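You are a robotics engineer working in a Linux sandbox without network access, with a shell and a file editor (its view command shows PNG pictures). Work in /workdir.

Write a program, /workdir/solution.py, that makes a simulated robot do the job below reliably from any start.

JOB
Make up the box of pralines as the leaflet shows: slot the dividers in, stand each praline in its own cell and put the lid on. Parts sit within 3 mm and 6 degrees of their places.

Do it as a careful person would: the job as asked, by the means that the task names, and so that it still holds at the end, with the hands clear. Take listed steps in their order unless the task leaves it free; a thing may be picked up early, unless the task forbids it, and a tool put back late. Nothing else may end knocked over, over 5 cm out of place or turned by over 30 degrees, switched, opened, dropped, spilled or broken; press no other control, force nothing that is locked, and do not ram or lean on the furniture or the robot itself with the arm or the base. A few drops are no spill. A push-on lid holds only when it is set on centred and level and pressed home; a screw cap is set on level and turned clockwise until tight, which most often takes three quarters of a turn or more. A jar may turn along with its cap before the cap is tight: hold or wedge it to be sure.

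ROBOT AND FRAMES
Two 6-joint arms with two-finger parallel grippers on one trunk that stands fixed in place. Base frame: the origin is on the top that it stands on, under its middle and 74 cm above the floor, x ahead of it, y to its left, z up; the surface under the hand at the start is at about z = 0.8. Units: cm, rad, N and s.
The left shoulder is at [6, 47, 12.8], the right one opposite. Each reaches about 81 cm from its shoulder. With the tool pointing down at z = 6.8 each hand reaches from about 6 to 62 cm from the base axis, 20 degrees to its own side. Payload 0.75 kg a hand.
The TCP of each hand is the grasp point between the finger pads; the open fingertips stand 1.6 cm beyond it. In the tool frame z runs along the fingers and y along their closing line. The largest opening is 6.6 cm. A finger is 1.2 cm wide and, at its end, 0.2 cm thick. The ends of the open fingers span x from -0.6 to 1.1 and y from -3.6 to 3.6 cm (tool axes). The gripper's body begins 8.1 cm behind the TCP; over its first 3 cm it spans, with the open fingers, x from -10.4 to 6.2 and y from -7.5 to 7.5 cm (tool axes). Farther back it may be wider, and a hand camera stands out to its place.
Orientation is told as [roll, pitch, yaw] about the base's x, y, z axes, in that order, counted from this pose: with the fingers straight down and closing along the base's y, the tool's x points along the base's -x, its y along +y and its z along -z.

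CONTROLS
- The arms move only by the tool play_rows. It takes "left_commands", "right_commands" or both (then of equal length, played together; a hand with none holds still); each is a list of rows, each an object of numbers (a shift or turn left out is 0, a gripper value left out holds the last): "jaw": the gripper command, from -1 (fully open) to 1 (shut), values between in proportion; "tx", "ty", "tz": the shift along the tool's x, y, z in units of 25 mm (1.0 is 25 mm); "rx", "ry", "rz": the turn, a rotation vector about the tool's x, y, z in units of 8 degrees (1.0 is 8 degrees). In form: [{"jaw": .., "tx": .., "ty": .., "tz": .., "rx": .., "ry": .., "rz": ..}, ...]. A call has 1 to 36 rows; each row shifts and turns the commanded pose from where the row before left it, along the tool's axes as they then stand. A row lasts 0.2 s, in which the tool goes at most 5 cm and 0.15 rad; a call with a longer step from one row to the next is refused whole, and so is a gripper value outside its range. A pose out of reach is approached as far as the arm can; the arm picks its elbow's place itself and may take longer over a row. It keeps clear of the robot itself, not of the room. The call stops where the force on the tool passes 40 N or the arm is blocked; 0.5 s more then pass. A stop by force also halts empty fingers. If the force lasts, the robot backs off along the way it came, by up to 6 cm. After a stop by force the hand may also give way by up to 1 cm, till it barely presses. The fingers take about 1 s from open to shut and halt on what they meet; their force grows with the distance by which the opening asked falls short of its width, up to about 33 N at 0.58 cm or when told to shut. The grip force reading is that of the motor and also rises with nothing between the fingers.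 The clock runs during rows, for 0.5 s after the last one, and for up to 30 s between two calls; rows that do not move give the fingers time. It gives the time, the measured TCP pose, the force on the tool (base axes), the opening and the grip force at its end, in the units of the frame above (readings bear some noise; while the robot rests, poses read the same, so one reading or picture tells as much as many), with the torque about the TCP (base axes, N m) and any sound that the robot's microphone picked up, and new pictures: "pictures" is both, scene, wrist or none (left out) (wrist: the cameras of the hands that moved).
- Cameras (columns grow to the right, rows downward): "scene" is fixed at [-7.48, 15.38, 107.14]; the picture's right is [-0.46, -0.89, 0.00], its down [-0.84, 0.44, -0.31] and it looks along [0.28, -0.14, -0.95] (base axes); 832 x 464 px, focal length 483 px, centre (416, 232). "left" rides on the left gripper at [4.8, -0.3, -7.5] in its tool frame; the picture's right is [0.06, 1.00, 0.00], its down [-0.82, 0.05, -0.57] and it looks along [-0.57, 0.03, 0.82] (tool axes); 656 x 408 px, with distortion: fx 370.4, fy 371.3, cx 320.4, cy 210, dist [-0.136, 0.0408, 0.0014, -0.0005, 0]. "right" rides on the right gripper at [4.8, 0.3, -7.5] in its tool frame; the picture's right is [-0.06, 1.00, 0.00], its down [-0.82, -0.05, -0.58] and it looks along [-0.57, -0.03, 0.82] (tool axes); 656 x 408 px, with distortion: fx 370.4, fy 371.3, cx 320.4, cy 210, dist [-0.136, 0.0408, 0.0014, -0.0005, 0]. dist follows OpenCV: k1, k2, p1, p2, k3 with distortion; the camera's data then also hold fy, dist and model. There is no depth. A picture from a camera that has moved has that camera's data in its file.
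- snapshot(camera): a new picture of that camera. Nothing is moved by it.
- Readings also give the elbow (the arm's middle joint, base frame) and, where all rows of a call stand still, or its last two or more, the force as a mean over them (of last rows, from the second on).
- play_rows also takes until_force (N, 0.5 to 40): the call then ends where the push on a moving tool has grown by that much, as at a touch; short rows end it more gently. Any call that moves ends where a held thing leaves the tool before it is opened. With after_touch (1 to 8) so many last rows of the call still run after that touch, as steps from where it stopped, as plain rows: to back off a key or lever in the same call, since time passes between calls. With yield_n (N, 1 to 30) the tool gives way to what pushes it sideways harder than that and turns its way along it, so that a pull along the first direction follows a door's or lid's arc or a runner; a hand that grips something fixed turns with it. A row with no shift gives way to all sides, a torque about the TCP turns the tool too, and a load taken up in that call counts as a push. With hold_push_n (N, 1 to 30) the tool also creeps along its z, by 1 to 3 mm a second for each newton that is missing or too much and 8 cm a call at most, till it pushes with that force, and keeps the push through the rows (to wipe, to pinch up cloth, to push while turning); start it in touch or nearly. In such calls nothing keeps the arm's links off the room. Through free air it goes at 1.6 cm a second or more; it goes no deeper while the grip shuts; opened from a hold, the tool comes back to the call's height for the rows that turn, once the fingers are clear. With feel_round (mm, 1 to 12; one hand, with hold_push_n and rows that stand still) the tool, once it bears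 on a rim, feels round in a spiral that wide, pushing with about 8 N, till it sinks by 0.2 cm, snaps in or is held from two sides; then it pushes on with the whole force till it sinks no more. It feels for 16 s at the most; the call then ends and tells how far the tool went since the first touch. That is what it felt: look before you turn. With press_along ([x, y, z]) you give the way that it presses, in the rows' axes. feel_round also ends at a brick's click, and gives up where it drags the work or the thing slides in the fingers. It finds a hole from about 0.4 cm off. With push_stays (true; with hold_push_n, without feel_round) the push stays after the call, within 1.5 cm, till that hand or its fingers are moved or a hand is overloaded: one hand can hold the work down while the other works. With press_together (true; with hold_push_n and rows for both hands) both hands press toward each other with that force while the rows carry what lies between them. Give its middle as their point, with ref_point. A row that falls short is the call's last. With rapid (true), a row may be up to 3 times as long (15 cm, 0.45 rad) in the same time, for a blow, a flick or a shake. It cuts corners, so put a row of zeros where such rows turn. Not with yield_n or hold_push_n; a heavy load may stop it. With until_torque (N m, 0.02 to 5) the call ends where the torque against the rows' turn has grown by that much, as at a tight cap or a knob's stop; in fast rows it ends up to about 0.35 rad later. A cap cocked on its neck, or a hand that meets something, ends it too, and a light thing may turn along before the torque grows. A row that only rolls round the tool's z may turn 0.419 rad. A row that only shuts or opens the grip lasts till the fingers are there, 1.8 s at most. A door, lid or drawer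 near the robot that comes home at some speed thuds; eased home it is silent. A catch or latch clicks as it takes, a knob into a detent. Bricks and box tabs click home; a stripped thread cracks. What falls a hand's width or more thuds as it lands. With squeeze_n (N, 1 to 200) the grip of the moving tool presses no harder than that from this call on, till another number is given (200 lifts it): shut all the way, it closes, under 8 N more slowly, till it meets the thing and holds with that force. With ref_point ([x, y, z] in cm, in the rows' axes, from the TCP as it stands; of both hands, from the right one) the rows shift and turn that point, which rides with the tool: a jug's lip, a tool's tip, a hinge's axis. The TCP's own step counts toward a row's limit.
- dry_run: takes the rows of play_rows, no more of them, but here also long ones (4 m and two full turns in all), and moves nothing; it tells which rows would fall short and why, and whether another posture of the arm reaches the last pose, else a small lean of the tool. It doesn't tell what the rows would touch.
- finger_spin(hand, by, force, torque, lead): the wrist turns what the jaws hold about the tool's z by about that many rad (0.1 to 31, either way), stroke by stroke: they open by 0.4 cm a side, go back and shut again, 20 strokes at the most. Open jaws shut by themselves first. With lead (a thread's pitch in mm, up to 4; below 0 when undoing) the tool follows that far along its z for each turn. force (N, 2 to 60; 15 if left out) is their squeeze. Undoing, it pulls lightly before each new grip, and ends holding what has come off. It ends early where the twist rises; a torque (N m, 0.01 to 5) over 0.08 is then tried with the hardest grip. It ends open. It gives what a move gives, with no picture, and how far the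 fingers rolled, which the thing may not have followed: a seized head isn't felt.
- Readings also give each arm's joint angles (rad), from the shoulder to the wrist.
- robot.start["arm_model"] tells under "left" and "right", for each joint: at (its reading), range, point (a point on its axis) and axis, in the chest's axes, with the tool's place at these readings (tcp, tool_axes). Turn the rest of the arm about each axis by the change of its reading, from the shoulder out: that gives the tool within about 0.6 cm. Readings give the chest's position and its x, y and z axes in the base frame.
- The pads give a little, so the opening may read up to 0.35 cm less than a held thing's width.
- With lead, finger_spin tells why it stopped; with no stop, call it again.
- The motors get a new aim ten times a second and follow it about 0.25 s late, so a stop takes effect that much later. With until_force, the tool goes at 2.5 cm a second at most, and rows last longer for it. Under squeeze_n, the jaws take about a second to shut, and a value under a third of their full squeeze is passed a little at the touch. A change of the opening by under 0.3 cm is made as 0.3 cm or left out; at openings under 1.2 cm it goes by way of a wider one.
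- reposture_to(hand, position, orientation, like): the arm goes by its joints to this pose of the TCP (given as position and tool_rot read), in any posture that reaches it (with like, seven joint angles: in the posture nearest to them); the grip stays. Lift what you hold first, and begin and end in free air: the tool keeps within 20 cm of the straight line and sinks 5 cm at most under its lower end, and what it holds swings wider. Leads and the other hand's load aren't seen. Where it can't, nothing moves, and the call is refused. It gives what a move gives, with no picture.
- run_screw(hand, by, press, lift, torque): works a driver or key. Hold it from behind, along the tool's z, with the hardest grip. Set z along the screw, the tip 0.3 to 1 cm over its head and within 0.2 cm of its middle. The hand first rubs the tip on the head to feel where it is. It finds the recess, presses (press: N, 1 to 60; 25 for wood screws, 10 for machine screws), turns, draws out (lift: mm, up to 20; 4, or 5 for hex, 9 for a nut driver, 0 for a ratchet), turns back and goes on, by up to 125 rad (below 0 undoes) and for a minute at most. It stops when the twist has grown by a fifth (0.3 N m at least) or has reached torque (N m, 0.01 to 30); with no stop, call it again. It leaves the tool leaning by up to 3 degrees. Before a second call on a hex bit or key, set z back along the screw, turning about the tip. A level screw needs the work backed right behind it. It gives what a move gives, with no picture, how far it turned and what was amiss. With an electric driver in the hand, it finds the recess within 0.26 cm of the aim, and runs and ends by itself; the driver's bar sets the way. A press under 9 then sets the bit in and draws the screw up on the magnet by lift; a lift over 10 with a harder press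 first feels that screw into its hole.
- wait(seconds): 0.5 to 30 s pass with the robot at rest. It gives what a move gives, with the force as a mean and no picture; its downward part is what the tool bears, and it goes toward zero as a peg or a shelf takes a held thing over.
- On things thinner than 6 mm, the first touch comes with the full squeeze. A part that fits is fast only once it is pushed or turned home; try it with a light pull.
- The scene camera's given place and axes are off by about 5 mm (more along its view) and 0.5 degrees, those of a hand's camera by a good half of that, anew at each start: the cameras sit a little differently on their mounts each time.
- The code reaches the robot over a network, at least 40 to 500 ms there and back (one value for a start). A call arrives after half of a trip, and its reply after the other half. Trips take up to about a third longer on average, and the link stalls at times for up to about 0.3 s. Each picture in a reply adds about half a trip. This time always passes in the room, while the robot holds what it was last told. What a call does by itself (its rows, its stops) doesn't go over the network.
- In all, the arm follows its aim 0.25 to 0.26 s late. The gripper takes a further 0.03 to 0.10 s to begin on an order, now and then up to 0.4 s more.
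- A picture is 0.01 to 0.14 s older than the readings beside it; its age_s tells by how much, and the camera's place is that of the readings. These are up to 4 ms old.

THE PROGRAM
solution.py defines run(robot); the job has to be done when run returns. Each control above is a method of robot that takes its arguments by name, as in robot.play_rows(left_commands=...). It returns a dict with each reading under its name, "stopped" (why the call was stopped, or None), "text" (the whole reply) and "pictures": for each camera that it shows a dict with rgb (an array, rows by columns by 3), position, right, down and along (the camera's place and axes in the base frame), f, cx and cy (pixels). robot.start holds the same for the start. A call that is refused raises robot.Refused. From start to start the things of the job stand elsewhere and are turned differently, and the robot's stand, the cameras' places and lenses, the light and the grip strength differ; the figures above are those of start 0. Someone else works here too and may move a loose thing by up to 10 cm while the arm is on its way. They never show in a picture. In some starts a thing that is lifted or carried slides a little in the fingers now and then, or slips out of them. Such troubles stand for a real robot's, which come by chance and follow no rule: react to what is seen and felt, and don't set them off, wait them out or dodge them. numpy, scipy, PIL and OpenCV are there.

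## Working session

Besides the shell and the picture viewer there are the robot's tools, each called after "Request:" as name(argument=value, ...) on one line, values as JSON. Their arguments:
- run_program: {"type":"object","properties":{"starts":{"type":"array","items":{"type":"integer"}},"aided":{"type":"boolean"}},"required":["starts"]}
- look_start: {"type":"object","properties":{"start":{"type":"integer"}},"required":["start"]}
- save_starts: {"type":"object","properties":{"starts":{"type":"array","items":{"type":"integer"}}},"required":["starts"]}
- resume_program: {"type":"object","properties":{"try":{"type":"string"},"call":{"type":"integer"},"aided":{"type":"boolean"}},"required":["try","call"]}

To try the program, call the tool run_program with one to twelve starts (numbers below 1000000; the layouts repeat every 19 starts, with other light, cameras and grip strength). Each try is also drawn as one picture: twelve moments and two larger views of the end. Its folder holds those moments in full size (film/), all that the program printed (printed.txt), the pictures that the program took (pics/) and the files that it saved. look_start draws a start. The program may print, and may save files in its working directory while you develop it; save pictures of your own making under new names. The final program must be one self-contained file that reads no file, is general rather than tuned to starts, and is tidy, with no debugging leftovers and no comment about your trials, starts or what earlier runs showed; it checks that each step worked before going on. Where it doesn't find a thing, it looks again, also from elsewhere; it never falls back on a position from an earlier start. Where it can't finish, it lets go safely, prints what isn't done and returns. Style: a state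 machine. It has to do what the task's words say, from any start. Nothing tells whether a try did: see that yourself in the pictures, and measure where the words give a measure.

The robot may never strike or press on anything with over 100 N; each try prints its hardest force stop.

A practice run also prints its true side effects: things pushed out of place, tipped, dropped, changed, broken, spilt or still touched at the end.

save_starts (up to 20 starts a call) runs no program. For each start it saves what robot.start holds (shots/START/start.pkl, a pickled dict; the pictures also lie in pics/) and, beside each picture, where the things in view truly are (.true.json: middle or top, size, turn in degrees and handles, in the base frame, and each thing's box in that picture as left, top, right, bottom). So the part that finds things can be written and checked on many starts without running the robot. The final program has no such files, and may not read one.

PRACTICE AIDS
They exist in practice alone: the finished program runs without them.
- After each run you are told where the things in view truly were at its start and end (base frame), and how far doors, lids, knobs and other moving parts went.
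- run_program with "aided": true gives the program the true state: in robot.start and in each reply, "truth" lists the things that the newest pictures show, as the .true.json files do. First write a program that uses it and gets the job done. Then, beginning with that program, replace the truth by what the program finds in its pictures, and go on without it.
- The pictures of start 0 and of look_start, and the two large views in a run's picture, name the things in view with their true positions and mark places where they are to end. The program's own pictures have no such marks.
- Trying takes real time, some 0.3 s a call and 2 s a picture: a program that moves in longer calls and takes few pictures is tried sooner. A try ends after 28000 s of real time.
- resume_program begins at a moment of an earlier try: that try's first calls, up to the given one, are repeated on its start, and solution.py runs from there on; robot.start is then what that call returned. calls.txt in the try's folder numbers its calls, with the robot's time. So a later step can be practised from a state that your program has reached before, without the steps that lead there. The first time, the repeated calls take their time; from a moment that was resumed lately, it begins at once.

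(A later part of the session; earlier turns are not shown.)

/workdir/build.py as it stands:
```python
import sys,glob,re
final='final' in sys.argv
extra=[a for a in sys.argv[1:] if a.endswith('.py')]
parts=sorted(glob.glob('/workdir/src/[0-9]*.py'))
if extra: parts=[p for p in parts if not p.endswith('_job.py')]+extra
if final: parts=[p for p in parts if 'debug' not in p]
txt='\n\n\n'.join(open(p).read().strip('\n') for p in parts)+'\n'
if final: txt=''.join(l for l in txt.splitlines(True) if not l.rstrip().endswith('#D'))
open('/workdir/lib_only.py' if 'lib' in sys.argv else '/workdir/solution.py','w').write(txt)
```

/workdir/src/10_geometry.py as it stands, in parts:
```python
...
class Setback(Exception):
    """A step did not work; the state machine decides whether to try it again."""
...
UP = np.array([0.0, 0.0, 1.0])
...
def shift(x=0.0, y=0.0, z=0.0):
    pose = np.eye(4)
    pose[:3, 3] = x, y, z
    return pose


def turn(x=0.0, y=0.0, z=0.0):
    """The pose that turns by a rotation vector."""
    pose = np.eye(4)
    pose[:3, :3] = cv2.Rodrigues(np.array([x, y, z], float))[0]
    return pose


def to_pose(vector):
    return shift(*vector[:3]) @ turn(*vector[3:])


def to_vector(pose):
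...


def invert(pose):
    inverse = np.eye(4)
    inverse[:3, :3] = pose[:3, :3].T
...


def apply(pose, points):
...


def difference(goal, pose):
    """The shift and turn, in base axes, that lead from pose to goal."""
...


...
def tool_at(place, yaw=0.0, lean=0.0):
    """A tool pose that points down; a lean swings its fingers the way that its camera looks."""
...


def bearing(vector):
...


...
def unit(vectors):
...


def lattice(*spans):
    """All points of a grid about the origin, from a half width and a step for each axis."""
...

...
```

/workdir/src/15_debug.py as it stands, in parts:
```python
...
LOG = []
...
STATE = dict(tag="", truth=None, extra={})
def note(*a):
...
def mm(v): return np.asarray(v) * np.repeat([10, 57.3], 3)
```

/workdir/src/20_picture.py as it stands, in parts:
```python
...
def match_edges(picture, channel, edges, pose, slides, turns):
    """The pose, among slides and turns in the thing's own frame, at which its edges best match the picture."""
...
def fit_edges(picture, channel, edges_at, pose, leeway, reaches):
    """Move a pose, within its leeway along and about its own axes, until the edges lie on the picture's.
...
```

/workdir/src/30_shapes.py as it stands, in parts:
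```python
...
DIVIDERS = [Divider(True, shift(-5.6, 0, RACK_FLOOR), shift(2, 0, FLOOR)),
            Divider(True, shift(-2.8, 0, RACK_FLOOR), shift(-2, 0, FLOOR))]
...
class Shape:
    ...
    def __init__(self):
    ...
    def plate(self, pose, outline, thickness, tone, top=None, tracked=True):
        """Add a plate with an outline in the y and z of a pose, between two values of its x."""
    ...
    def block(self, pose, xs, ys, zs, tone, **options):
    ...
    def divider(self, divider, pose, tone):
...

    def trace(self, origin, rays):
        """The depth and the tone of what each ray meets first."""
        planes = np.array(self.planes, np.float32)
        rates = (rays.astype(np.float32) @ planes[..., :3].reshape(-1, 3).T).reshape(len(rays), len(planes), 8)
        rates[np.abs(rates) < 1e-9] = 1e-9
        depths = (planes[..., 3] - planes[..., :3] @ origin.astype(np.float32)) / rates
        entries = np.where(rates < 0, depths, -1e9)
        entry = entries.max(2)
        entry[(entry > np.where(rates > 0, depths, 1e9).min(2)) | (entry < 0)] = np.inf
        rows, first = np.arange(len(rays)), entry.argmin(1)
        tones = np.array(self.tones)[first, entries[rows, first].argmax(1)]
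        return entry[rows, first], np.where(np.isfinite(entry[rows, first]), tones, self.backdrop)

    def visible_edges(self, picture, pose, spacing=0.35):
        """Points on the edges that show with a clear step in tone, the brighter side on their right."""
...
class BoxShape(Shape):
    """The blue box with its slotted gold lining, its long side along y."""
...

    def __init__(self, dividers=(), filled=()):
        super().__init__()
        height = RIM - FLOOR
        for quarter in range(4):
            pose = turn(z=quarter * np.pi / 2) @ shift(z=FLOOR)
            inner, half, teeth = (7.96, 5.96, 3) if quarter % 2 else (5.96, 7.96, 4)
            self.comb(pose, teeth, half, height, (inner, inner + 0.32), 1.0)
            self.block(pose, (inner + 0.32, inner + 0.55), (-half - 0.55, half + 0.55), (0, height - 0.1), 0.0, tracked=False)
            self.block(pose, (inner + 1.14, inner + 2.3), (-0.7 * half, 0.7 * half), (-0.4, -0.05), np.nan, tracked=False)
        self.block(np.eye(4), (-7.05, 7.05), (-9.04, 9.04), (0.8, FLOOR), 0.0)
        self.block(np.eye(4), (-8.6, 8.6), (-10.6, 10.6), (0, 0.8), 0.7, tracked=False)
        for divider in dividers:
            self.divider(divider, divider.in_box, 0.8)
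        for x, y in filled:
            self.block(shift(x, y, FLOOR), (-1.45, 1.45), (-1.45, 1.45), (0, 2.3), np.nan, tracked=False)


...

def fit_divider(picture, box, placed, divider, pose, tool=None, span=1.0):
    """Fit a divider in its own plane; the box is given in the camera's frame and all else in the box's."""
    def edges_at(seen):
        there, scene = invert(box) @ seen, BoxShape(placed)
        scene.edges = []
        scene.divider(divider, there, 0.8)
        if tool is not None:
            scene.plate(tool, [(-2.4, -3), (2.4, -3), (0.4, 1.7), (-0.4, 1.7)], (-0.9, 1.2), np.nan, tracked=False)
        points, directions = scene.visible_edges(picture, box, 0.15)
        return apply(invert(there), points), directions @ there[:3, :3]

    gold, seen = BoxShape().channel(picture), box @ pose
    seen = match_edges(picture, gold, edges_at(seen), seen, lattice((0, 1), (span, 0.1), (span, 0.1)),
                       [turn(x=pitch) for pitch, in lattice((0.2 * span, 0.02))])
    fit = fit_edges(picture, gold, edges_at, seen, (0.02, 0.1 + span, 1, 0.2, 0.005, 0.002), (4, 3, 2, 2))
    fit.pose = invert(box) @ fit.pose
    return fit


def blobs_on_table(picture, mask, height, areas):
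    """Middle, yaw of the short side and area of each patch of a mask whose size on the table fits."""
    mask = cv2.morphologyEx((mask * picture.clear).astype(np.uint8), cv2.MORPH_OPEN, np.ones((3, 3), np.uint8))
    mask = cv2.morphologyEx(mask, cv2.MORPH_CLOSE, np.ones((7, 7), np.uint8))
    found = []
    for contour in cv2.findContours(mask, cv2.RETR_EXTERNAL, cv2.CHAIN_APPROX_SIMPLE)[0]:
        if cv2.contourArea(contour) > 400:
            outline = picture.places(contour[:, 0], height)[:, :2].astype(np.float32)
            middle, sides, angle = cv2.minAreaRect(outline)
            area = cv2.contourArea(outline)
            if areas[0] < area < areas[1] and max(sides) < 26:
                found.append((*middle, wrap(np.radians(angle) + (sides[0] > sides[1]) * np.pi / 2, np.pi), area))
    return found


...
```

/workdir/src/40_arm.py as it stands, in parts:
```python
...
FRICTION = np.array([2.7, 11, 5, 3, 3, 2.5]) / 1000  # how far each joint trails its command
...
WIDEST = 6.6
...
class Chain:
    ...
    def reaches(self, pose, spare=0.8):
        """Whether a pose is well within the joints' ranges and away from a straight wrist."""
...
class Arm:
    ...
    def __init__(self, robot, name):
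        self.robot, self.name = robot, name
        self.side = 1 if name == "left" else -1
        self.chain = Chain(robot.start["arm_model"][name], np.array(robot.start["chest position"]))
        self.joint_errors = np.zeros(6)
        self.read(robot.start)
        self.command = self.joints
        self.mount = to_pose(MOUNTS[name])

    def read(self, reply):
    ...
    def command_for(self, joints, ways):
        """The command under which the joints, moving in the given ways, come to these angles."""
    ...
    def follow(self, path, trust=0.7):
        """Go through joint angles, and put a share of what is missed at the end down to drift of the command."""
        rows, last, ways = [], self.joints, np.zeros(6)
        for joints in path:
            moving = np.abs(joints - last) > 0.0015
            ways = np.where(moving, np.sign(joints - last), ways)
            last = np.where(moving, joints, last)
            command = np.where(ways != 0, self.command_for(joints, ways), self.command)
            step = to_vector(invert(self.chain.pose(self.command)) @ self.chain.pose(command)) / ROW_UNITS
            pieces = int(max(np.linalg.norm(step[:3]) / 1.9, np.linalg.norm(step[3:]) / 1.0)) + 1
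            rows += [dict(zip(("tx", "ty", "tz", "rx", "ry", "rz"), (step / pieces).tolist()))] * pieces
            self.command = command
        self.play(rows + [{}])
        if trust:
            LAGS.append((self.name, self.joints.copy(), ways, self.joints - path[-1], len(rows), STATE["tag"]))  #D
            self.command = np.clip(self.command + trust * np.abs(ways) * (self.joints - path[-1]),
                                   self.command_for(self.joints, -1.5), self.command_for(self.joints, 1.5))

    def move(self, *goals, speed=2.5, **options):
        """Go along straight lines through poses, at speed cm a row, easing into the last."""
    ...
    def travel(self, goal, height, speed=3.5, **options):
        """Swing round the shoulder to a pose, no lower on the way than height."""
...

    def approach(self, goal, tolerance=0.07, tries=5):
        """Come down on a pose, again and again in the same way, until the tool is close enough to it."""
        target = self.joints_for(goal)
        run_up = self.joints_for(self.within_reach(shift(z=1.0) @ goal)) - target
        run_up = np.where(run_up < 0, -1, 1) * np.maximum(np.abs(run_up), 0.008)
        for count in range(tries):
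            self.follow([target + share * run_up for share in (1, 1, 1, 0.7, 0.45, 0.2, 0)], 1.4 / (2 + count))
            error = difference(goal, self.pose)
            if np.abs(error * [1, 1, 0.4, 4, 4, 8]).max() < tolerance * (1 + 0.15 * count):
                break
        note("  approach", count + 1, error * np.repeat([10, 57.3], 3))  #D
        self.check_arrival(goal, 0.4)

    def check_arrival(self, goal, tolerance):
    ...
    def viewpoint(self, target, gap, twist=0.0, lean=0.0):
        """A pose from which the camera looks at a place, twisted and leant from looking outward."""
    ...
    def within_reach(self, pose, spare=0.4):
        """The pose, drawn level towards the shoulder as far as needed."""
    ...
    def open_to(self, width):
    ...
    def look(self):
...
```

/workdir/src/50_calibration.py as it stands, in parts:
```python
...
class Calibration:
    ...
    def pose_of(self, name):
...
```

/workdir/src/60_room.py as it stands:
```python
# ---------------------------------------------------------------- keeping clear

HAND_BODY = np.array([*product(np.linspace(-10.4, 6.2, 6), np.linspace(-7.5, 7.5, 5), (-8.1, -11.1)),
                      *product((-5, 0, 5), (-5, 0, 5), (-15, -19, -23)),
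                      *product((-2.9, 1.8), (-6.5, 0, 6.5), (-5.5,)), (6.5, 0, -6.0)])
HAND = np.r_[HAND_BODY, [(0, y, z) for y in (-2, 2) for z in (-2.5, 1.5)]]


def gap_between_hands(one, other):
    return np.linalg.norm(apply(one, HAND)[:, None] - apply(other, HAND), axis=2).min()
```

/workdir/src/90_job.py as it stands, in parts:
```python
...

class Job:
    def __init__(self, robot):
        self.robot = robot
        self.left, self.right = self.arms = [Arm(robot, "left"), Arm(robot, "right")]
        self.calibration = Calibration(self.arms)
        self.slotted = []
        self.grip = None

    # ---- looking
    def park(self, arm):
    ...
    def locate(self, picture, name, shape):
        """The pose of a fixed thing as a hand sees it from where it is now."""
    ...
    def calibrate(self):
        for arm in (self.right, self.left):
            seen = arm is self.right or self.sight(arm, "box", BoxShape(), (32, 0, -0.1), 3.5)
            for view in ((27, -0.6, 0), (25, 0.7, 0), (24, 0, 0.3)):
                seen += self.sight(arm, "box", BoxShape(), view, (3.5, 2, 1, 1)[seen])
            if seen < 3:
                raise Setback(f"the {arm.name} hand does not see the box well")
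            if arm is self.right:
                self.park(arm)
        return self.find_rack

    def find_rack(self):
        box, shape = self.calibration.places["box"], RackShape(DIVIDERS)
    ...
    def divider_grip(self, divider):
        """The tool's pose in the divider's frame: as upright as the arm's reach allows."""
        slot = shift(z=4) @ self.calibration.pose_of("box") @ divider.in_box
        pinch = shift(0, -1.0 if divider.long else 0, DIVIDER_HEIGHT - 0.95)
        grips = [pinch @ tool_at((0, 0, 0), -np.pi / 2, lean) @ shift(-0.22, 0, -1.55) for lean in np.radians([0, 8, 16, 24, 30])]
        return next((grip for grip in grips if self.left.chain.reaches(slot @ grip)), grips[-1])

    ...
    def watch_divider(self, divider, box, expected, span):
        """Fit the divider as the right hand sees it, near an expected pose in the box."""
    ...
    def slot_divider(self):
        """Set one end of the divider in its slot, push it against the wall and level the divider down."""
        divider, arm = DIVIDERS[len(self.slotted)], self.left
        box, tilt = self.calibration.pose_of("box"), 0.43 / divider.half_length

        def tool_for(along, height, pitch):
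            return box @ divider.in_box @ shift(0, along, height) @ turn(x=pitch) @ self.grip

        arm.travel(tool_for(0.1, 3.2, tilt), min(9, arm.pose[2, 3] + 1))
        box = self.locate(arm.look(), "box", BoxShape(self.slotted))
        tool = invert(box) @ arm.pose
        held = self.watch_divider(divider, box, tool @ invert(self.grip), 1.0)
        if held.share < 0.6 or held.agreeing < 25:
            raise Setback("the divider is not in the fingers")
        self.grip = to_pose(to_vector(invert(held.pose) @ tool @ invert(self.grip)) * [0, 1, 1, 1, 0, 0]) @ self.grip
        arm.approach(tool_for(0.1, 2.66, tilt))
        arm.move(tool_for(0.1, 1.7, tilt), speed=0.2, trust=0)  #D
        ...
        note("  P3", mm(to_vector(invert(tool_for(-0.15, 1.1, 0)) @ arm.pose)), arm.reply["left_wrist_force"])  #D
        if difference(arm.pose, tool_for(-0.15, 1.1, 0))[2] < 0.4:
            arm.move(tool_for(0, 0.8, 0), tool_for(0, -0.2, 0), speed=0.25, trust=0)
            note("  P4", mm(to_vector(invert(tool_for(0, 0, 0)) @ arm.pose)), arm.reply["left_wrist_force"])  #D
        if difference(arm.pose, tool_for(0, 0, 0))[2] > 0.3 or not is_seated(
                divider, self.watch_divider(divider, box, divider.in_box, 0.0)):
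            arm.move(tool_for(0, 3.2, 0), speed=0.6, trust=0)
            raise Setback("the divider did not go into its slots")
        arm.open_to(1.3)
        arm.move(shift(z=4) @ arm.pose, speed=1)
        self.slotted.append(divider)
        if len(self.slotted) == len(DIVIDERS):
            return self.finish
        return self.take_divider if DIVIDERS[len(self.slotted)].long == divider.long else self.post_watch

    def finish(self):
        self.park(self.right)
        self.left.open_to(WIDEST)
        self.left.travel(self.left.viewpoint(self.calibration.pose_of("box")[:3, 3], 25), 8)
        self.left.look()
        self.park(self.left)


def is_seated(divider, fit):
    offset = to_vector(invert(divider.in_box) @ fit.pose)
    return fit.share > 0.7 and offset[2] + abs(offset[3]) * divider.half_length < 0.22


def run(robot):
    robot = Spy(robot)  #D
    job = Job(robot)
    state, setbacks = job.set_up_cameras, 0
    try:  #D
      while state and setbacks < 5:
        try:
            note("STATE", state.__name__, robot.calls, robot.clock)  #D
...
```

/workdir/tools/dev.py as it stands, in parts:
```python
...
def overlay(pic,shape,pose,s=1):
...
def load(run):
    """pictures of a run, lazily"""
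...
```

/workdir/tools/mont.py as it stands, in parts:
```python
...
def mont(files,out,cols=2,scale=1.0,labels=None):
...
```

View /workdir/v/a.png

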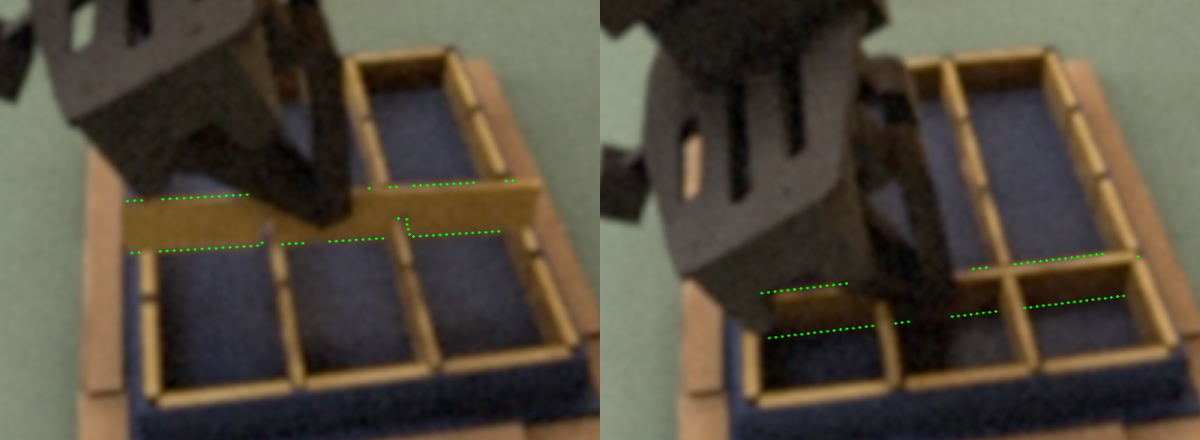

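```bash
cd /workdir && python3 - <<'E'
s=open('src/30_shapes.py').read()
s=s.replace('''    def __init__(self, dividers=(), filled=()):''','''    def __init__(self, dividers=(), filled=(), wood=0.7):''')
s=s.replace('''(-0.4, -0.05), np.nan, tracked=False)''','''(-0.4, -0.05), wood, tracked=False)''')
s=s.replace('''(0, 0.8), 0.7, tracked=False)''','''(0, 0.8), wood, tracked=False)''')
s=s.replace('''            self.block(pose, (inner + 1.14, inner + 2.3), (-0.7 * half, 0.7 * half), (-0.4, -0.05), wood, tracked=False)''','''            self.block(pose, (inner + 1.14, inner + 2.3), (-0.7 * half, 0.7 * half), (-0.4, -0.05), wood, tracked=False)''')
i=s.index("def fit_divider");j=s.index("def blobs_on_table")
s=s[:i]+'''def fit_divider(picture, box, placed, divider, pose, tool, span):
    """Fit a held divider in its own plane; the box is given in the camera's frame and all else in the box's."""
    def edges_at(seen):
        there, scene = invert(box) @ seen, BoxShape(placed, wood=0.4)
        scene.edges = []
        scene.divider(divider, there, 0.8)
        scene.hand(tool)
        points, directions = scene.visible_edges(picture, box, 0.12)
        return apply(invert(there), points), directions @ there[:3, :3]

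    _, green, blue = np.moveaxis(picture.rgb, 2, 0)
    gold, seen = 200 * (green - blue) / (green + blue + 50), box @ pose
    seen = match_edges(picture, gold, edges_at(seen), seen, lattice((0, 1), (span, 0.1), (span, 0.1)),
                       [turn(x=pitch) for pitch, in lattice((0.2 * span, 0.02))])
    fit = fit_edges(picture, gold, edges_at, seen, (0.02, 0.1 + span, 1, 0.2, 0.005, 0.002), (4, 3, 2, 2))
    fit.pose = invert(box) @ fit.pose
    return fit


'''+s[j:]
s=s.replace('''    def trace(self, origin''','''    def hand(self, tool):
        """Add a shut hand, which only hides things."""
        self.plate(tool, [(-2.4, -3.5), (2.4, -3.5), (0.4, 1.7), (-0.4, 1.7)], (-1.1, 1.3), np.nan, tracked=False)
        self.block(tool, (-2.9, 1.8), (-6.5, 6.5), (-8.1, -3.5), np.nan, tracked=False)

    def trace(self, origin''')
open('src/30_shapes.py','w').write(s)
E
cat > t17.py <<'E'
exec(open('tools/dev.py').read())
ims=[]
for run in ('015_start5','015_start42','015_start2'):
  st,log,get=load(run)
  idx=[i for i,l in enumerate(log) if l['cam']=='right' and l['tag'].startswith('div')]
  for i in idx:
    p=get(i);e=p.extra;k=e['k'];d=DIVIDERS[k]
    old=to_vector(invert(d.in_box)@e['div']);seated=old[2]<.3
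    if (run!='015_start42' or k!=3) and not seated: continue
    f=fit_divider(p,e['box'],DIVIDERS[:k],d,d.in_box if seated else e['div'],e['tool'],0 if seated else 1)
    print(run[-2:],i,k,round(f.share,2),f.agreeing,mm(old)[:4],mm(to_vector(invert(d.in_box)@f.pose))[1:4])
    if (run,i) in(('015_start5',34),('015_start42',idx[9]),('015_start42',idx[10])) or len(ims)==3:
        S=BoxShape(DIVIDERS[:k],wood=.4);S.edges=[];S.divider(d,f.pose,.8);S.hand(e['tool'])
        ims.append(overlay(p,S,e['box'],3)[330:790,620:1340])
mont(ims,'v/a.png',cols=2)
E
python3 t17.py;  grep -v '^ *$' runs/015_start42/printed.txt | grep -B7 SETBACK | cut -c1-110 | sed 's/  */ /g'
```

```text
t5 24 0 0.48 40 [-0.03  0.33 -0.05 -0.18] [-0.09 -4.74 -5.53]
t5 29 1 0.62 60 [-0.02 -0.36  0.78 -0.6 ] [ 0.11 -0.31 -0.18]
t5 34 2 0.72 42 [ 0.    0.16  0.11 -0.32] [-0.01  1.75  0.99]
t5 38 2 0.66 40 [ 0.    0.17  1.34 -0.31] [-0.06  2.19 -0.59]
t5 44 2 0.64 38 [ 0.    0.45  2.3  -0.33] [-0.22  2.62 -1.58]
42 21 0 0.54 49 [-0.03  0.8  -0.16 -0.18] [ 0.25  1.08 -0.42]
42 26 1 0.64 45 [-0.01  0.1  -0.19 -0.23] [ 0.1   1.38 -0.35]
42 31 2 0.84 59 [-0.01 -0.05  0.15  0.01] [-0.13 -0.01  1.75]
42 34 3 0.83 129 [ 0.27  3.87 31.56  4.33] [ 3.74 30.33  3.51]
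42 35 3 0.74 103 [ 0.28 -0.03 17.85  4.09] [-0.2  17.57  4.55]
42 37 3 0.82 99 [ 1.22  5.09 30.48 10.73] [ 4.68 30.13 11.08]
42 38 3 0.89 125 [ 0.19  1.   15.94  3.97] [ 0.83 14.92  3.19]
42 40 3 0.87 98 [-2.3   2.69 33.09 11.09] [ 2.47 32.61 11.35]
42 41 3 0.87 118 [-0.18  1.16 16.22  3.61] [ 0.87 15.25  2.68]
42 42 3 0.79 78 [-0.01 -0.03  0.14 -0.28] [-0.46 -0.02 -0.14]
42 47 4 0.87 84 [-0.01 -0.22  0.01  0.13] [0.   0.1  0.82]
t2 21 0 0.89 91 [-0.   -0.41  2.35  1.38] [-0.39  0.86  1.92]
t2 25 0 0.77 40 [-0.   -0.54  0.21 -0.08] [-0.04  5.62  5.47]
t2 30 1 0.67 54 [ 0.   -0.44  0.15 -0.25] [ 0.01 -3.8  -4.85]
t2 35 2 0.92 67 [-0.01 -0.04 -0.07 -0.17] [-0.16 -0.03  0.67]
t2 40 3 0.95 77 [-0.01  0.09  0.19 -0.44] [-0.13  0.46  0.25]
t2 45 4 0.86 80 [-0.01  0.07  0.16 -0.23] [-0.05 -0.68  2.01]
 watch 0.96 113 slip [0.74 0.08 0.14] at [ 0.27 3.87 31.56 4.33 -0.35 -0.19]
 approach 3 [ 0.63 -0.05 0.25 0.08 0.04 -0.04]
 P1 [-0.81 0.38 -0.89 0.19 -0.07 0.03] [0.4, -1.7, 5.2]
 locate box 35 0.88 280 [-1.96 0.17 -1.81]
 watch 0.98 123 slip [-0.14 0.03 0.18] at [ 0.28 -0.03 17.85 4.09 0.25 -0.03]
 P3 [ 0.38 -0.83 -3.76 0.41 0.26 -0.04] [6.8, -13.0, 2.4]
 P4 [ -0.85 -1.4 -10.28 1.06 -0.25 -0.25] [-0.2, 1.2, 21.3]
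SETBACK the divider did not go into its slots
--
 watch 0.98 93 slip [1.32 0.3 6.67] at [ 1.22 5.09 30.48 10.73 -0.63 -0.17]
 approach 2 [-0.31 0.42 -0.95 0.11 0.14 -0.31]
 P1 [ 0.27 0.2 1.16 -0. -0.09 0.06] [2.2, -3.7, 3.9]
 locate box 38 0.88 278 [-1.75 -0.61 -1.84]
 watch 0.99 128 slip [-0.16 0.13 0.09] at [ 0.19 1. 15.94 3.97 0.11 -0.06]
 P3 [-0.12 -1.33 -3.2 0.53 -0.05 -0.07] [4.6, -10.9, 3.1]
 P4 [-1.9 -2.24 -9.76 1.21 -0.62 -0.28] [-0.4, 0.6, 19.3]
SETBACK the divider did not go into its slots
```

View /workdir/v/a.png

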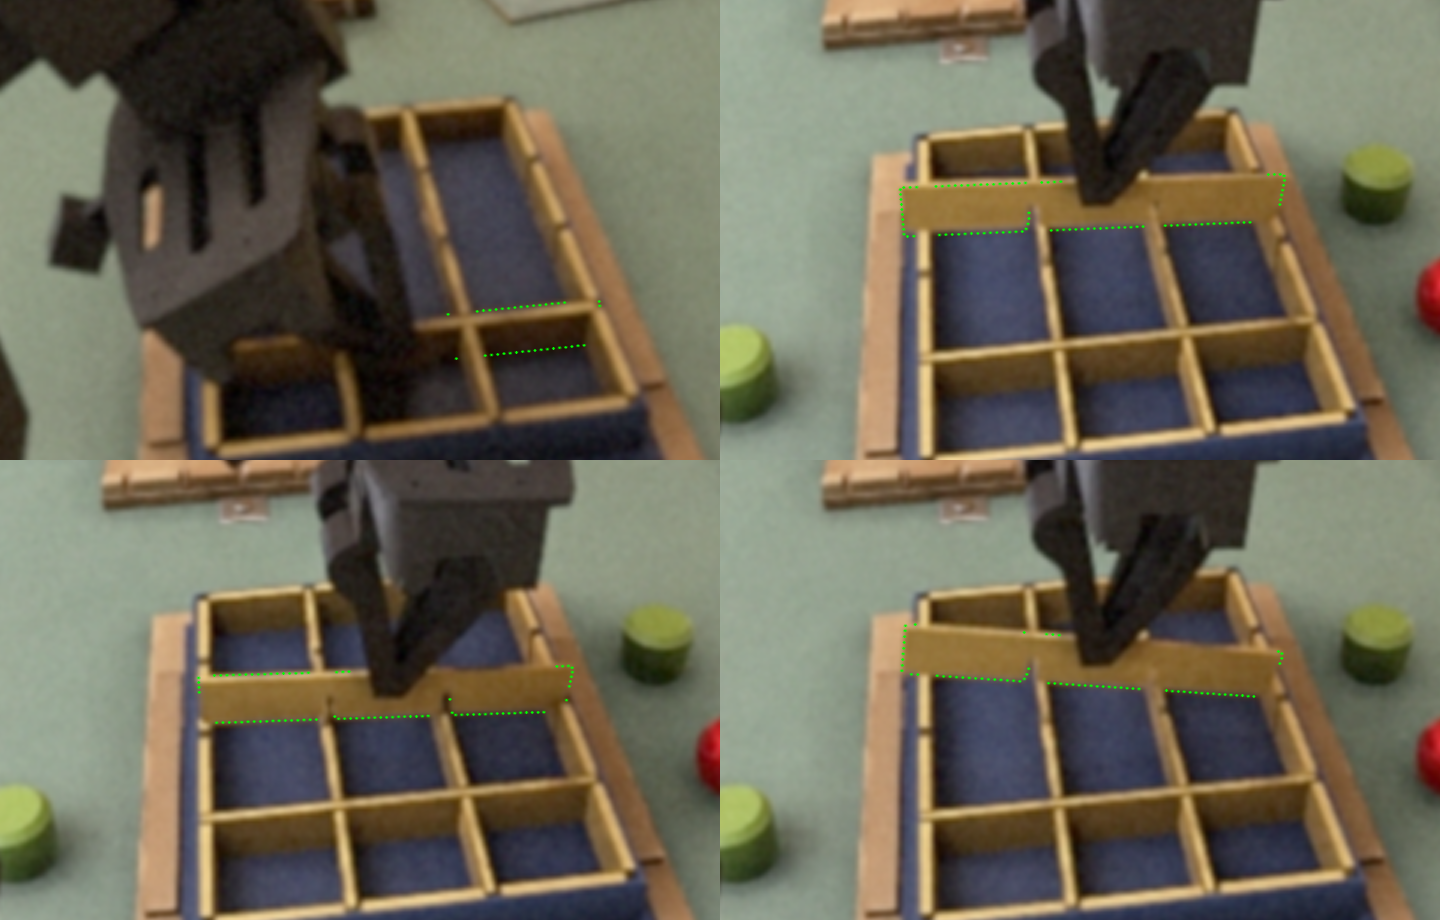

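```bash
cd /workdir && python3 - <<'E'
s=open('src/30_shapes.py').read()
s=s.replace('''    _, green, blue = np.moveaxis(picture.rgb, 2, 0)
    gold, seen = 200 * (green - blue) / (green + blue + 50), box @ pose
''','''    gold, seen = picture.rgb @ np.float32([0.7, 0.4, -0.9]), box @ pose
''')
s=s.replace('''        self.plate(tool, [(-2.4, -3.5), (2.4, -3.5), (0.4, 1.7), (-0.4, 1.7)], (-1.1, 1.3), np.nan, tracked=False)
        self.block(tool, (-2.9, 1.8), (-6.5, 6.5), (-8.1, -3.5), np.nan, tracked=False)
''','''        self.plate(tool, [(-3.4, -5), (3.4, -5), (0.4, 1.7), (-0.4, 1.7)], (-0.9, 1.2), np.nan, tracked=False)
''')
s=s.replace("BoxShape(placed, wood=0.4)","BoxShape(placed, wood=0.5)")
open('src/30_shapes.py','w').write(s)

s=open('src/40_arm.py').read()
i=s.index("        rows, last, ways = []");j=s.index("            step = to_vector(invert(self.chain.pose(self.command))")
s=s[:i]+'''        rows, last, ways = [], self.joints, np.zeros(6)
        for joints in path:
            change = joints - last
            moving = np.abs(change) > np.where(change * self.ways < 0, 0.001 + 0.35 * FRICTION, 0.0015)
            self.ways = np.where(moving, np.sign(change), self.ways)
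            ways, last = np.where(moving, self.ways, ways), np.where(moving, joints, last)
            command = np.where(ways != 0, self.command_for(joints, ways), self.command)
'''+s[j:]
s=s.replace("        self.command = self.joints\n        self.mount","        self.command = self.joints\n        self.ways = np.zeros(6)\n        self.mount")
s=s.replace('''    def approach(self, goal, tolerance=0.07, tries=5):
        """Come down on a pose, again and again in the same way, until the tool is close enough to it."""''','''    def approach(self, goal, tolerance=0.07, tries=5, origin=UP):
        """Come to a pose from a little way off, again and again, until the tool is close enough to it."""''')
s=s.replace("self.within_reach(shift(z=1.0) @ goal)","self.within_reach(shift(*origin) @ goal)")
s=s.replace("self.check_arrival(goal, 0.4)","self.check_arrival(goal, 0.8)")
open('src/40_arm.py','w').write(s)

s=open('src/90_job.py').read()
i=s.index("        arm.travel(tool_for(0.1, 3.2");j=s.index("        arm.open_to(1.3)")
s=s[:i]+'''        arm.travel(tool_for(0.3, 3.3, tilt), min(9, arm.pose[2, 3] + 1))
        box = self.locate(arm.look(), "box", BoxShape(self.slotted))
        tool = invert(box) @ arm.pose
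        held = self.watch_divider(divider, box, tool @ invert(self.grip), 1.0)
        if held.share < 0.6 or held.agreeing < 25:
            raise Setback("the divider is not in the fingers")
        self.grip = to_pose(to_vector(invert(held.pose) @ tool @ invert(self.grip)) * [0, 1, 1, 1, 0, 0]) @ self.grip
        above, inside = tool_for(0.2, 2.75, tilt), tool_for(-0.18, 1.0, tilt)
        arm.approach(above, origin=unit(difference(above, inside)[:3]))
        arm.move(inside, speed=0.2, trust=0)
        note("  P3", mm(to_vector(invert(inside @ invert(self.grip)) @ arm.pose @ invert(self.grip))), arm.reply["left_wrist_force"])  #D
        arm.move(tool_for(-0.05, 0.5, 0), tool_for(0, -0.25, 0), speed=0.25, trust=0)
        note("  P4", mm(to_vector(invert(box @ divider.in_box) @ arm.pose @ invert(self.grip))), arm.reply["left_wrist_force"])  #D
        if difference(arm.pose, tool_for(0, 0, 0))[2] > 0.3 or not is_seated(
                divider, self.watch_divider(divider, box, divider.in_box, 0.0)):
            arm.move(tool_for(0, 3.3, 0), speed=0.6, trust=0)
            raise Setback("the divider did not go into its slots")
'''+s[j:]
s=s.replace("0.43 / divider.half_length","0.5 / divider.half_length").replace("fit.share > 0.7 and offset","fit.share > 0.55 and offset")
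s=s.replace("self.left.chain.reaches(slot @ grip))","self.left.chain.reaches(slot @ grip, 2.5))")
s=s.replace('"""Set one end of the divider in its slot, push it against the wall and level the divider down."""','"""Lead the lower end of the tilted divider into its slot and against the wall, then level the divider down."""')
s=s.replace('''        return self.find_rack

''','''        return self.survey

    def survey(self):
        """Look over the whole table with both hands."""
        STATE["tag"] = "survey"  #D
        self.pictures = []
        for arm in (self.left, self.right):
            for x, y, twist in SURVEY[arm.name]:
                arm.travel(arm.viewpoint(np.array([x, y, 0.0]), 35, twist, -0.25), 18)
                self.pictures.append(arm.look())
            self.park(arm)
        return self.find_rack

''')
s=s.replace('''class Job:''','''SURVEY = {"left": [(14, 14, 0.3), (36, 4, 0.5), (46, 20, 0.3), (44, 38, 0), (22, 30, 0.3)],
          "right": [(14, -10, -0.3), (36, -6, -0.5), (46, -20, -0.3), (44, -42, 0), (28, -44, 0), (22, -26, -0.3)]}


class Job:''')
open('src/90_job.py','w').write(s)
E
cat >> src/60_room.py <<'E'


def is_clear(tool, leaflet, margin=1.5):
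    """Whether a hand keeps clear of the table, of the robot's post and of the leaflet on its stand."""
    body = apply(tool, HAND_BODY)
    x, y, z = apply(invert(leaflet), body).T
    before_leaflet = (z * np.sin(LEAFLET_LEAN) - x * np.cos(LEAFLET_LEAN) > margin) | (np.abs(y) > 22 + margin)
    by_post = (np.hypot(body[:, 0], body[:, 1]) < 3.5 + margin) & (body[:, 2] < 20)
    return before_leaflet.all() and not by_post.any() and body[:, 2].min() > 2.5 + margin
E
sed -i 's/^HAND = np.r_\(.*\)$/HAND = np.r_\1\nLEAFLET_LEAN = np.radians(33)/' src/60_room.py
python3 - <<'E'
s=open('/workdir/src/90_job.py').read()
s=s.replace('''    def finish(self):
        self.park(self.right)
''','''    def finish(self):
        self.park(self.right); self.park(self.left); self.left.open_to(WIDEST)
        things = {}
        for l in [dict(truth=self.robot.start['truth'])] + LOG:
            for t in l['truth'] or []:
                if 'divider' not in t['name']: things[t['name'], round(t['centre'][0]), round(t['centre'][1])] = t
        leaflet = self.calibration.pose_of('box') @ shift(22, 6)
        for arm in (self.right, self.left):
            for t in sorted(things.values(), key=lambda t: t['centre'][1] * -arm.side):
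                c = np.array(t['centre'])
                if (c[1] > 0) != (arm is self.left): continue
                lid = 'lid' in t['name']; n = 0
                for tw, ln in ((0, 0), (-.9 * arm.side, .05), (.8 * arm.side, .3), (0, .3), (-.4*arm.side, .5), (0, .6)):
                    pose = tool_at(c + UP * (5 if lid else 1.2), bearing(c - arm.chain.shoulder) + tw, ln) @ shift(-.22, 0, -4.5 - 2 * n)
                    if arm.chain.reaches(pose) and is_clear(pose, leaflet):
                        arm.travel(pose, 10); STATE['tag'] = t['name'].split()[0]; STATE['extra'] = dict(thing=t); arm.look(); n += 1
                        if n >= (3 if lid or t['tilt'] or 'layer' in t['name'] else 1): break
            self.park(arm)
        STATE['extra'] = {}
''')
open('/workdir/exp5.py','w').write(s)
E
python3 build.py exp5.py
```

```text
(no output)
```

Request:
run_program(starts=[20,22,25,26,30,37,36], aided=true)

```text
start 20: the program ran to its end; ended at 381 s after 183 calls; force stops 0; side effects: none; picture: runs/016_start20/film.png
truly, at the start (base frame, cm): long divider middle [10.9, 26.0, 1.7], turned -90.0 degrees; long divider middle [13.7, 26.0, 1.7], turned -90.0 degrees; short divider middle [16.5, 26.0, 1.7], turned -90.0 degrees; short divider middle [19.3, 26.0, 1.7], turned -90.0 degrees; short divider middle [22.1, 26.0, 1.7], turned -90.0 degrees; dark praline middle [36.3, -1.3, 1.2], turned -9.0 degrees; dark praline middle [6.1, -9.8, 1.2], turned 120.0 degrees; dark praline middle [24.8, -22.0, 2.6], turned 162.0 degrees; dark praline middle [35.2, -40.3, 1.2], turned -82.0 degrees; cherry praline middle [17.0, -34.1, 2.7], turned -167.0 degrees; cherry praline middle [39.0, -7.0, 1.3], turned -176.0 degrees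; cherry praline middle [9.2, -28.2, 1.3], turned -84.0 degrees; cherry praline middle [33.6, -17.7, 1.3], turned 120.0 degrees; pistachio praline middle [39.1, -23.4, 1.2], turned 131.0 degrees; pistachio praline middle [6.8, -16.7, 1.2], turned 10.0 degrees; layered praline middle [1.8, -23.1, 1.2], turned -84.0 degrees
truly, at the end (base frame, cm): long divider middle [23.1, 0.0, 2.1], turned -90.0 degrees; long divider middle [19.1, 0.0, 2.1], turned -90.0 degrees; short divider middle [21.1, -4.0, 2.1], turned 0.0 degrees; short divider middle [21.1, 0.0, 2.1], turned 0.0 degrees; short divider middle [21.0, 4.0, 2.1], turned 0.0 degrees; dark praline middle [36.3, -1.3, 1.2], turned -9.0 degrees; dark praline middle [6.1, -9.8, 1.2], turned 120.0 degrees; dark praline middle [24.8, -22.0, 2.6], turned 162.0 degrees; dark praline middle [35.2, -40.3, 1.2], turned -82.0 degrees; cherry praline middle [17.0, -34.1, 2.7], turned -167.0 degrees; cherry praline middle [39.0, -7.0, 1.3], turned -176.0 degrees; cherry praline middle [9.2, -28.2, 1.3], turned -84.0 degrees; cherry praline middle [33.6, -17.7, 1.3], turned 120.0 degrees; pistachio praline middle [39.1, -23.4, 1.2], turned 131.0 degrees; pistachio praline middle [6.8, -16.7, 1.2], turned 10.0 degrees; layered praline middle [1.8, -23.1, 1.2], turned -84.0 degrees

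start 22: the program ran to its end; ended at 408 s after 192 calls; force stops 0; side effects: none; picture: runs/016_start22/film.png
truly, at the start (base frame, cm): long divider middle [20.9, 36.0, 1.7], turned -90.0 degrees; long divider middle [23.7, 36.0, 1.7], turned -90.0 degrees; short divider middle [26.5, 36.0, 1.7], turned -90.0 degrees; short divider middle [29.3, 36.0, 1.7], turned -90.0 degrees; short divider middle [32.1, 36.0, 1.7], turned -90.0 degrees; dark praline middle [18.4, -32.8, 1.2], turned 53.0 degrees; dark praline middle [25.8, -16.4, 2.6], turned 127.0 degrees; dark praline middle [12.0, -15.6, 1.2], turned 64.0 degrees; dark praline middle [49.0, -9.1, 1.2], turned 111.0 degrees; cherry praline middle [47.6, -2.4, 1.3], turned 109.0 degrees; cherry praline middle [32.1, -3.9, 1.3], turned -52.0 degrees; cherry praline middle [42.5, -7.6, 1.5], turned -132.0 degrees; cherry praline middle [31.0, -26.0, 2.7], turned -56.0 degrees; pistachio praline middle [41.6, 14.6, 1.2], turned -95.0 degrees; pistachio praline middle [18.5, -27.1, 1.2], turned -56.0 degrees; layered praline middle [18.9, 2.7, 1.2], turned -28.0 degrees
truly, at the end (base frame, cm): long divider middle [33.1, 9.9, 2.1], turned -90.0 degrees; long divider middle [29.1, 9.9, 2.1], turned -90.0 degrees; short divider middle [31.2, 5.9, 2.1], turned 0.0 degrees; short divider middle [31.2, 9.9, 2.1], turned 0.0 degrees; short divider middle [31.1, 13.9, 2.1], turned 0.0 degrees; dark praline middle [18.4, -32.8, 1.2], turned 53.0 degrees; dark praline middle [25.8, -16.4, 2.6], turned 127.0 degrees; dark praline middle [12.0, -15.6, 1.2], turned 64.0 degrees; dark praline middle [49.0, -9.1, 1.2], turned 111.0 degrees; cherry praline middle [47.6, -2.4, 1.3], turned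 109.0 degrees; cherry praline middle [32.1, -3.9, 1.3], turned -52.0 degrees; cherry praline middle [42.5, -7.6, 1.5], turned -132.0 degrees; cherry praline middle [31.0, -26.0, 2.7], turned -56.0 degrees; pistachio praline middle [41.6, 14.6, 1.2], turned -95.0 degrees; pistachio praline middle [18.5, -27.1, 1.2], turned -56.0 degrees; layered praline middle [18.9, 2.7, 1.2], turned -28.0 degrees

start 25: the program ran to its end; ended at 471 s after 203 calls; force stops 0; side effects: none; picture: runs/016_start25/film.png
truly, at the start (base frame, cm): long divider middle [10.9, 26.0, 1.7], turned -90.0 degrees; long divider middle [13.7, 26.0, 1.7], turned -90.0 degrees; short divider middle [16.5, 26.0, 1.7], turned -90.0 degrees; short divider middle [19.3, 26.0, 1.7], turned -90.0 degrees; short divider middle [22.1, 26.0, 1.7], turned -90.0 degrees; dark praline middle [35.9, 2.3, 1.2], turned -173.0 degrees; dark praline middle [2.4, -22.4, 1.2], turned 40.0 degrees; dark praline middle [7.4, -10.9, 1.2], turned -153.0 degrees; dark praline middle [17.4, -15.1, 1.4], turned 0.0 degrees; cherry praline middle [24.3, -47.8, 1.3], turned 55.0 degrees; cherry praline middle [32.4, -40.7, 1.3], turned -16.0 degrees; cherry praline middle [39.3, -21.3, 1.3], turned 105.0 degrees; cherry praline middle [25.4, -28.9, 2.7], turned 44.0 degrees; pistachio praline middle [30.3, -13.8, 1.2], turned 119.0 degrees; pistachio praline middle [33.3, -25.8, 1.4], turned 90.0 degrees; layered praline middle [17.9, -31.1, 2.6], turned 165.0 degrees
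truly, at the end (base frame, cm): long divider middle [23.0, -0.1, 2.1], turned -89.0 degrees; long divider middle [19.0, -0.1, 2.1], turned -89.0 degrees; short divider middle [21.1, -4.1, 2.1], turned 0.0 degrees; short divider middle [21.1, -0.1, 2.1], turned 0.0 degrees; short divider middle [21.0, 4.0, 2.1], turned 1.0 degrees; dark praline middle [35.9, 2.3, 1.2], turned -173.0 degrees; dark praline middle [2.4, -22.4, 1.2], turned 40.0 degrees; dark praline middle [7.4, -10.9, 1.2], turned -153.0 degrees; dark praline middle [17.4, -15.1, 1.4], turned 0.0 degrees; cherry praline middle [24.3, -47.8, 1.3], turned 55.0 degrees; cherry praline middle [32.4, -40.7, 1.3], turned -16.0 degrees; cherry praline middle [39.3, -21.3, 1.3], turned 105.0 degrees; cherry praline middle [25.4, -28.9, 2.7], turned 44.0 degrees; pistachio praline middle [30.3, -13.8, 1.2], turned 119.0 degrees; pistachio praline middle [33.3, -25.8, 1.4], turned 90.0 degrees; layered praline middle [17.9, -31.1, 2.6], turned 165.0 degrees

start 26: the program ran to its end; ended at 507 s after 232 calls; force stops 0; side effects: none; picture: runs/016_start26/film.png
truly, at the start (base frame, cm): long divider middle [20.9, 36.0, 1.7], turned -90.0 degrees; long divider middle [23.7, 36.0, 1.7], turned -90.0 degrees; short divider middle [26.5, 36.0, 1.7], turned -90.0 degrees; short divider middle [29.3, 36.0, 1.7], turned -90.0 degrees; short divider middle [32.1, 36.0, 1.7], turned -90.0 degrees; dark praline middle [42.6, -7.5, 1.7], turned 79.0 degrees; dark praline middle [28.8, -15.9, 2.6], turned 122.0 degrees; dark praline middle [18.7, -15.2, 1.2], turned 120.0 degrees; dark praline middle [48.1, -9.1, 1.2], turned 143.0 degrees; cherry praline middle [49.4, -17.0, 1.3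], turned 123.0 degrees; cherry praline middle [44.6, -27.0, 1.3], turned -25.0 degrees; cherry praline middle [21.6, -9.6, 2.7], turned -12.0 degrees; cherry praline middle [36.9, -23.0, 2.7], turned 177.0 degrees; pistachio praline middle [43.3, -1.9, 1.2], turned 38.0 degrees; pistachio praline middle [36.9, -15.4, 2.6], turned -105.0 degrees; layered praline middle [42.3, 8.5, 1.2], turned -166.0 degrees
truly, at the end (base frame, cm): long divider middle [33.0, 9.9, 2.1], turned -90.0 degrees; long divider middle [29.1, 9.9, 2.1], turned -90.0 degrees; short divider middle [31.1, 5.9, 2.1], turned 0.0 degrees; short divider middle [31.1, 9.9, 2.1], turned 0.0 degrees; short divider middle [31.0, 13.9, 2.1], turned 0.0 degrees; dark praline middle [42.6, -7.5, 1.7], turned 79.0 degrees; dark praline middle [28.8, -15.9, 2.6], turned 122.0 degrees; dark praline middle [18.7, -15.2, 1.2], turned 120.0 degrees; dark praline middle [48.1, -9.1, 1.2], turned 143.0 degrees; cherry praline middle [49.4, -17.0, 1.3], turned 123.0 degrees; cherry praline middle [44.6, -27.0, 1.3], turned -25.0 degrees; cherry praline middle [21.6, -9.6, 2.7], turned -12.0 degrees; cherry praline middle [36.9, -23.0, 2.7], turned 177.0 degrees; pistachio praline middle [43.3, -1.9, 1.2], turned 38.0 degrees; pistachio praline middle [36.9, -15.4, 2.6], turned -105.0 degrees; layered praline middle [42.3, 8.5, 1.2], turned -166.0 degrees

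start 30: the program ran to its end; ended at 301 s after 164 calls; force stops 0; side effects: praline short1 is still touched; picture: runs/016_start30/film.png
truly, at the start (base frame, cm): long divider middle [20.9, 36.0, 1.7], turned -90.0 degrees; long divider middle [23.7, 36.0, 1.7], turned -90.0 degrees; short divider middle [26.5, 36.0, 1.7], turned -90.0 degrees; short divider middle [29.3, 36.0, 1.7], turned -90.0 degrees; short divider middle [32.1, 36.0, 1.7], turned -90.0 degrees; dark praline middle [43.1, 6.2, 1.2], turned -36.0 degrees; dark praline middle [29.1, -10.0, 2.6], turned -3.0 degrees; dark praline middle [13.9, -23.1, 1.2], turned -167.0 degrees; dark praline middle [30.2, -23.2, 2.6], turned 36.0 degrees; cherry praline middle [49.7, 3.9, 1.3], turned 18.0 degrees; cherry praline middle [31.5, -36.2, 1.3], turned -45.0 degrees; cherry praline middle [47.0, -21.4, 1.4], turned -18.0 degrees; cherry praline middle [45.9, -32.3, 1.3], turned -178.0 degrees; pistachio praline middle [42.1, 21.9, 1.2], turned -12.0 degrees; pistachio praline middle [37.9, -2.4, 1.2], turned 14.0 degrees; layered praline middle [47.1, -11.3, 1.2], turned -17.0 degrees
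truly, at the end (base frame, cm): long divider middle [33.0, 10.0, 2.1], turned -90.0 degrees; long divider middle [29.1, 10.0, 2.1], turned -90.0 degrees; short divider middle [31.1, 5.9, 2.1], turned 0.0 degrees; short divider middle [29.3, 10.1, 5.2], turned 1.0 degrees; short divider middle [32.1, 36.0, 1.7], turned -90.0 degrees; dark praline middle [43.1, 6.2, 1.2], turned -36.0 degrees; dark praline middle [29.1, -10.0, 2.6], turned -3.0 degrees; dark praline middle [13.9, -23.1, 1.2], turned -167.0 degrees; dark praline middle [30.2, -23.2, 2.6], turned 36.0 degrees; cherry praline middle [49.7, 3.9, 1.3], turned 18.0 degrees; cherry praline middle [31.5, -36.2, 1.3], turned -45.0 degrees; cherry praline middle [47.0, -21.4, 1.4], turned -18.0 degrees; cherry praline middle [45.9, -32.3, 1.3], turned -178.0 degrees; pistachio praline middle [42.1, 21.9, 1.2], turned -12.0 degrees; pistachio praline middle [37.9, -2.4, 1.2], turned 14.0 degrees; layered praline middle [47.1, -11.3, 1.2], turned -17.0 degrees

start 37: the program ran to its end; ended at 313 s after 166 calls; force stops 0; side effects: praline short1 is still touched; picture: runs/016_start37/film.png
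truly, at the start (base frame, cm): long divider middle [20.9, 36.0, 1.7], turned -90.0 degrees; long divider middle [23.7, 36.0, 1.7], turned -90.0 degrees; short divider middle [26.5, 36.0, 1.7], turned -90.0 degrees; short divider middle [29.3, 36.0, 1.7], turned -90.0 degrees; short divider middle [32.1, 36.0, 1.7], turned -90.0 degrees; dark praline middle [44.5, -15.1, 1.2], turned 1.0 degrees; dark praline middle [19.3, -22.3, 1.2], turned 80.0 degrees; dark praline middle [47.5, -15.6, 1.2], turned -23.0 degrees; dark praline middle [42.8, -0.9, 1.2], turned 5.0 degrees; cherry praline middle [47.2, -25.0, 1.3], turned -51.0 degrees; cherry praline middle [44.3, -34.7, 1.3], turned 86.0 degrees; cherry praline middle [17.0, -4.4, 1.3], turned 168.0 degrees; cherry praline middle [19.7, 4.5, 1.3], turned -172.0 degrees; pistachio praline middle [17.5, 18.2, 1.2], turned 170.0 degrees; pistachio praline middle [15.1, -31.2, 1.2], turned 154.0 degrees; layered praline middle [29.9, -24.7, 2.6], turned 162.0 degrees
truly, at the end (base frame, cm): long divider middle [33.1, 9.9, 2.1], turned -90.0 degrees; long divider middle [29.1, 10.0, 2.1], turned -90.0 degrees; short divider middle [31.1, 6.0, 2.1], turned 0.0 degrees; short divider middle [28.8, 10.1, 5.1], turned 0.0 degrees; short divider middle [32.1, 36.0, 1.7], turned -90.0 degrees; dark praline middle [44.5, -15.1, 1.2], turned 1.0 degrees; dark praline middle [19.3, -22.3, 1.2], turned 80.0 degrees; dark praline middle [47.5, -15.6, 1.2], turned -23.0 degrees; dark praline middle [42.8, -0.9, 1.2], turned 5.0 degrees; cherry praline middle [47.2, -25.0, 1.3], turned -51.0 degrees; cherry praline middle [44.3, -34.7, 1.3], turned 86.0 degrees; cherry praline middle [17.0, -4.4, 1.3], turned 168.0 degrees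; cherry praline middle [19.7, 4.5, 1.3], turned -172.0 degrees; pistachio praline middle [17.5, 18.2, 1.2], turned 170.0 degrees; pistachio praline middle [15.1, -31.2, 1.2], turned 154.0 degrees; layered praline middle [36.1, -14.0, 2.6], turned 18.0 degrees

start 36: the program ran to its end; ended at 416 s after 222 calls; force stops 0; side effects: none; picture: runs/016_start36/film.png
truly, at the start (base frame, cm): long divider middle [20.9, 21.0, 1.7], turned -90.0 degrees; long divider middle [23.7, 21.0, 1.7], turned -90.0 degrees; short divider middle [26.5, 21.0, 1.7], turned -90.0 degrees; short divider middle [29.3, 21.0, 1.7], turned -90.0 degrees; short divider middle [32.1, 21.0, 1.7], turned -90.0 degrees; dark praline middle [19.0, -22.2, 1.2], turned 19.0 degrees; dark praline middle [34.8, -48.7, 1.2], turned 77.0 degrees; dark praline middle [43.3, -50.9, 1.2], turned -57.0 degrees; dark praline middle [46.1, -42.0, 1.2], turned 8.0 degrees; cherry praline middle [11.8, -21.4, 1.3], turned -111.0 degrees; cherry praline middle [42.2, -18.4, 1.3], turned 144.0 degrees; cherry praline middle [23.9, -51.5, 1.3], turned -30.0 degrees; cherry praline middle [40.9, -40.5, 2.7], turned 50.0 degrees; pistachio praline middle [18.1, -35.3, 1.2], turned 41.0 degrees; pistachio praline middle [19.5, -15.4, 1.2], turned -32.0 degrees; layered praline middle [34.5, -30.1, 2.6], turned 103.0 degrees
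truly, at the end (base frame, cm): long divider middle [33.1, -5.1, 2.1], turned -90.0 degrees; long divider middle [29.1, -5.1, 2.1], turned -90.0 degrees; short divider middle [31.1, -9.1, 2.1], turned 0.0 degrees; short divider middle [31.0, -5.1, 2.1], turned 0.0 degrees; short divider middle [31.1, -1.1, 2.1], turned 0.0 degrees; dark praline middle [19.0, -22.2, 1.2], turned 19.0 degrees; dark praline middle [34.8, -48.7, 1.2], turned 77.0 degrees; dark praline middle [43.3, -50.9, 1.2], turned -57.0 degrees; dark praline middle [46.1, -42.0, 1.2], turned 8.0 degrees; cherry praline middle [11.8, -21.4, 1.3], turned -111.0 degrees; cherry praline middle [42.2, -18.4, 1.3], turned 144.0 degrees; cherry praline middle [23.9, -51.5, 1.3], turned -30.0 degrees; cherry praline middle [40.9, -40.5, 2.7], turned 50.0 degrees; pistachio praline middle [18.1, -35.3, 1.2], turned 41.0 degrees; pistachio praline middle [19.5, -15.4, 1.2], turned -32.0 degrees; layered praline middle [34.5, -30.1, 2.6], turned 103.0 degrees
```

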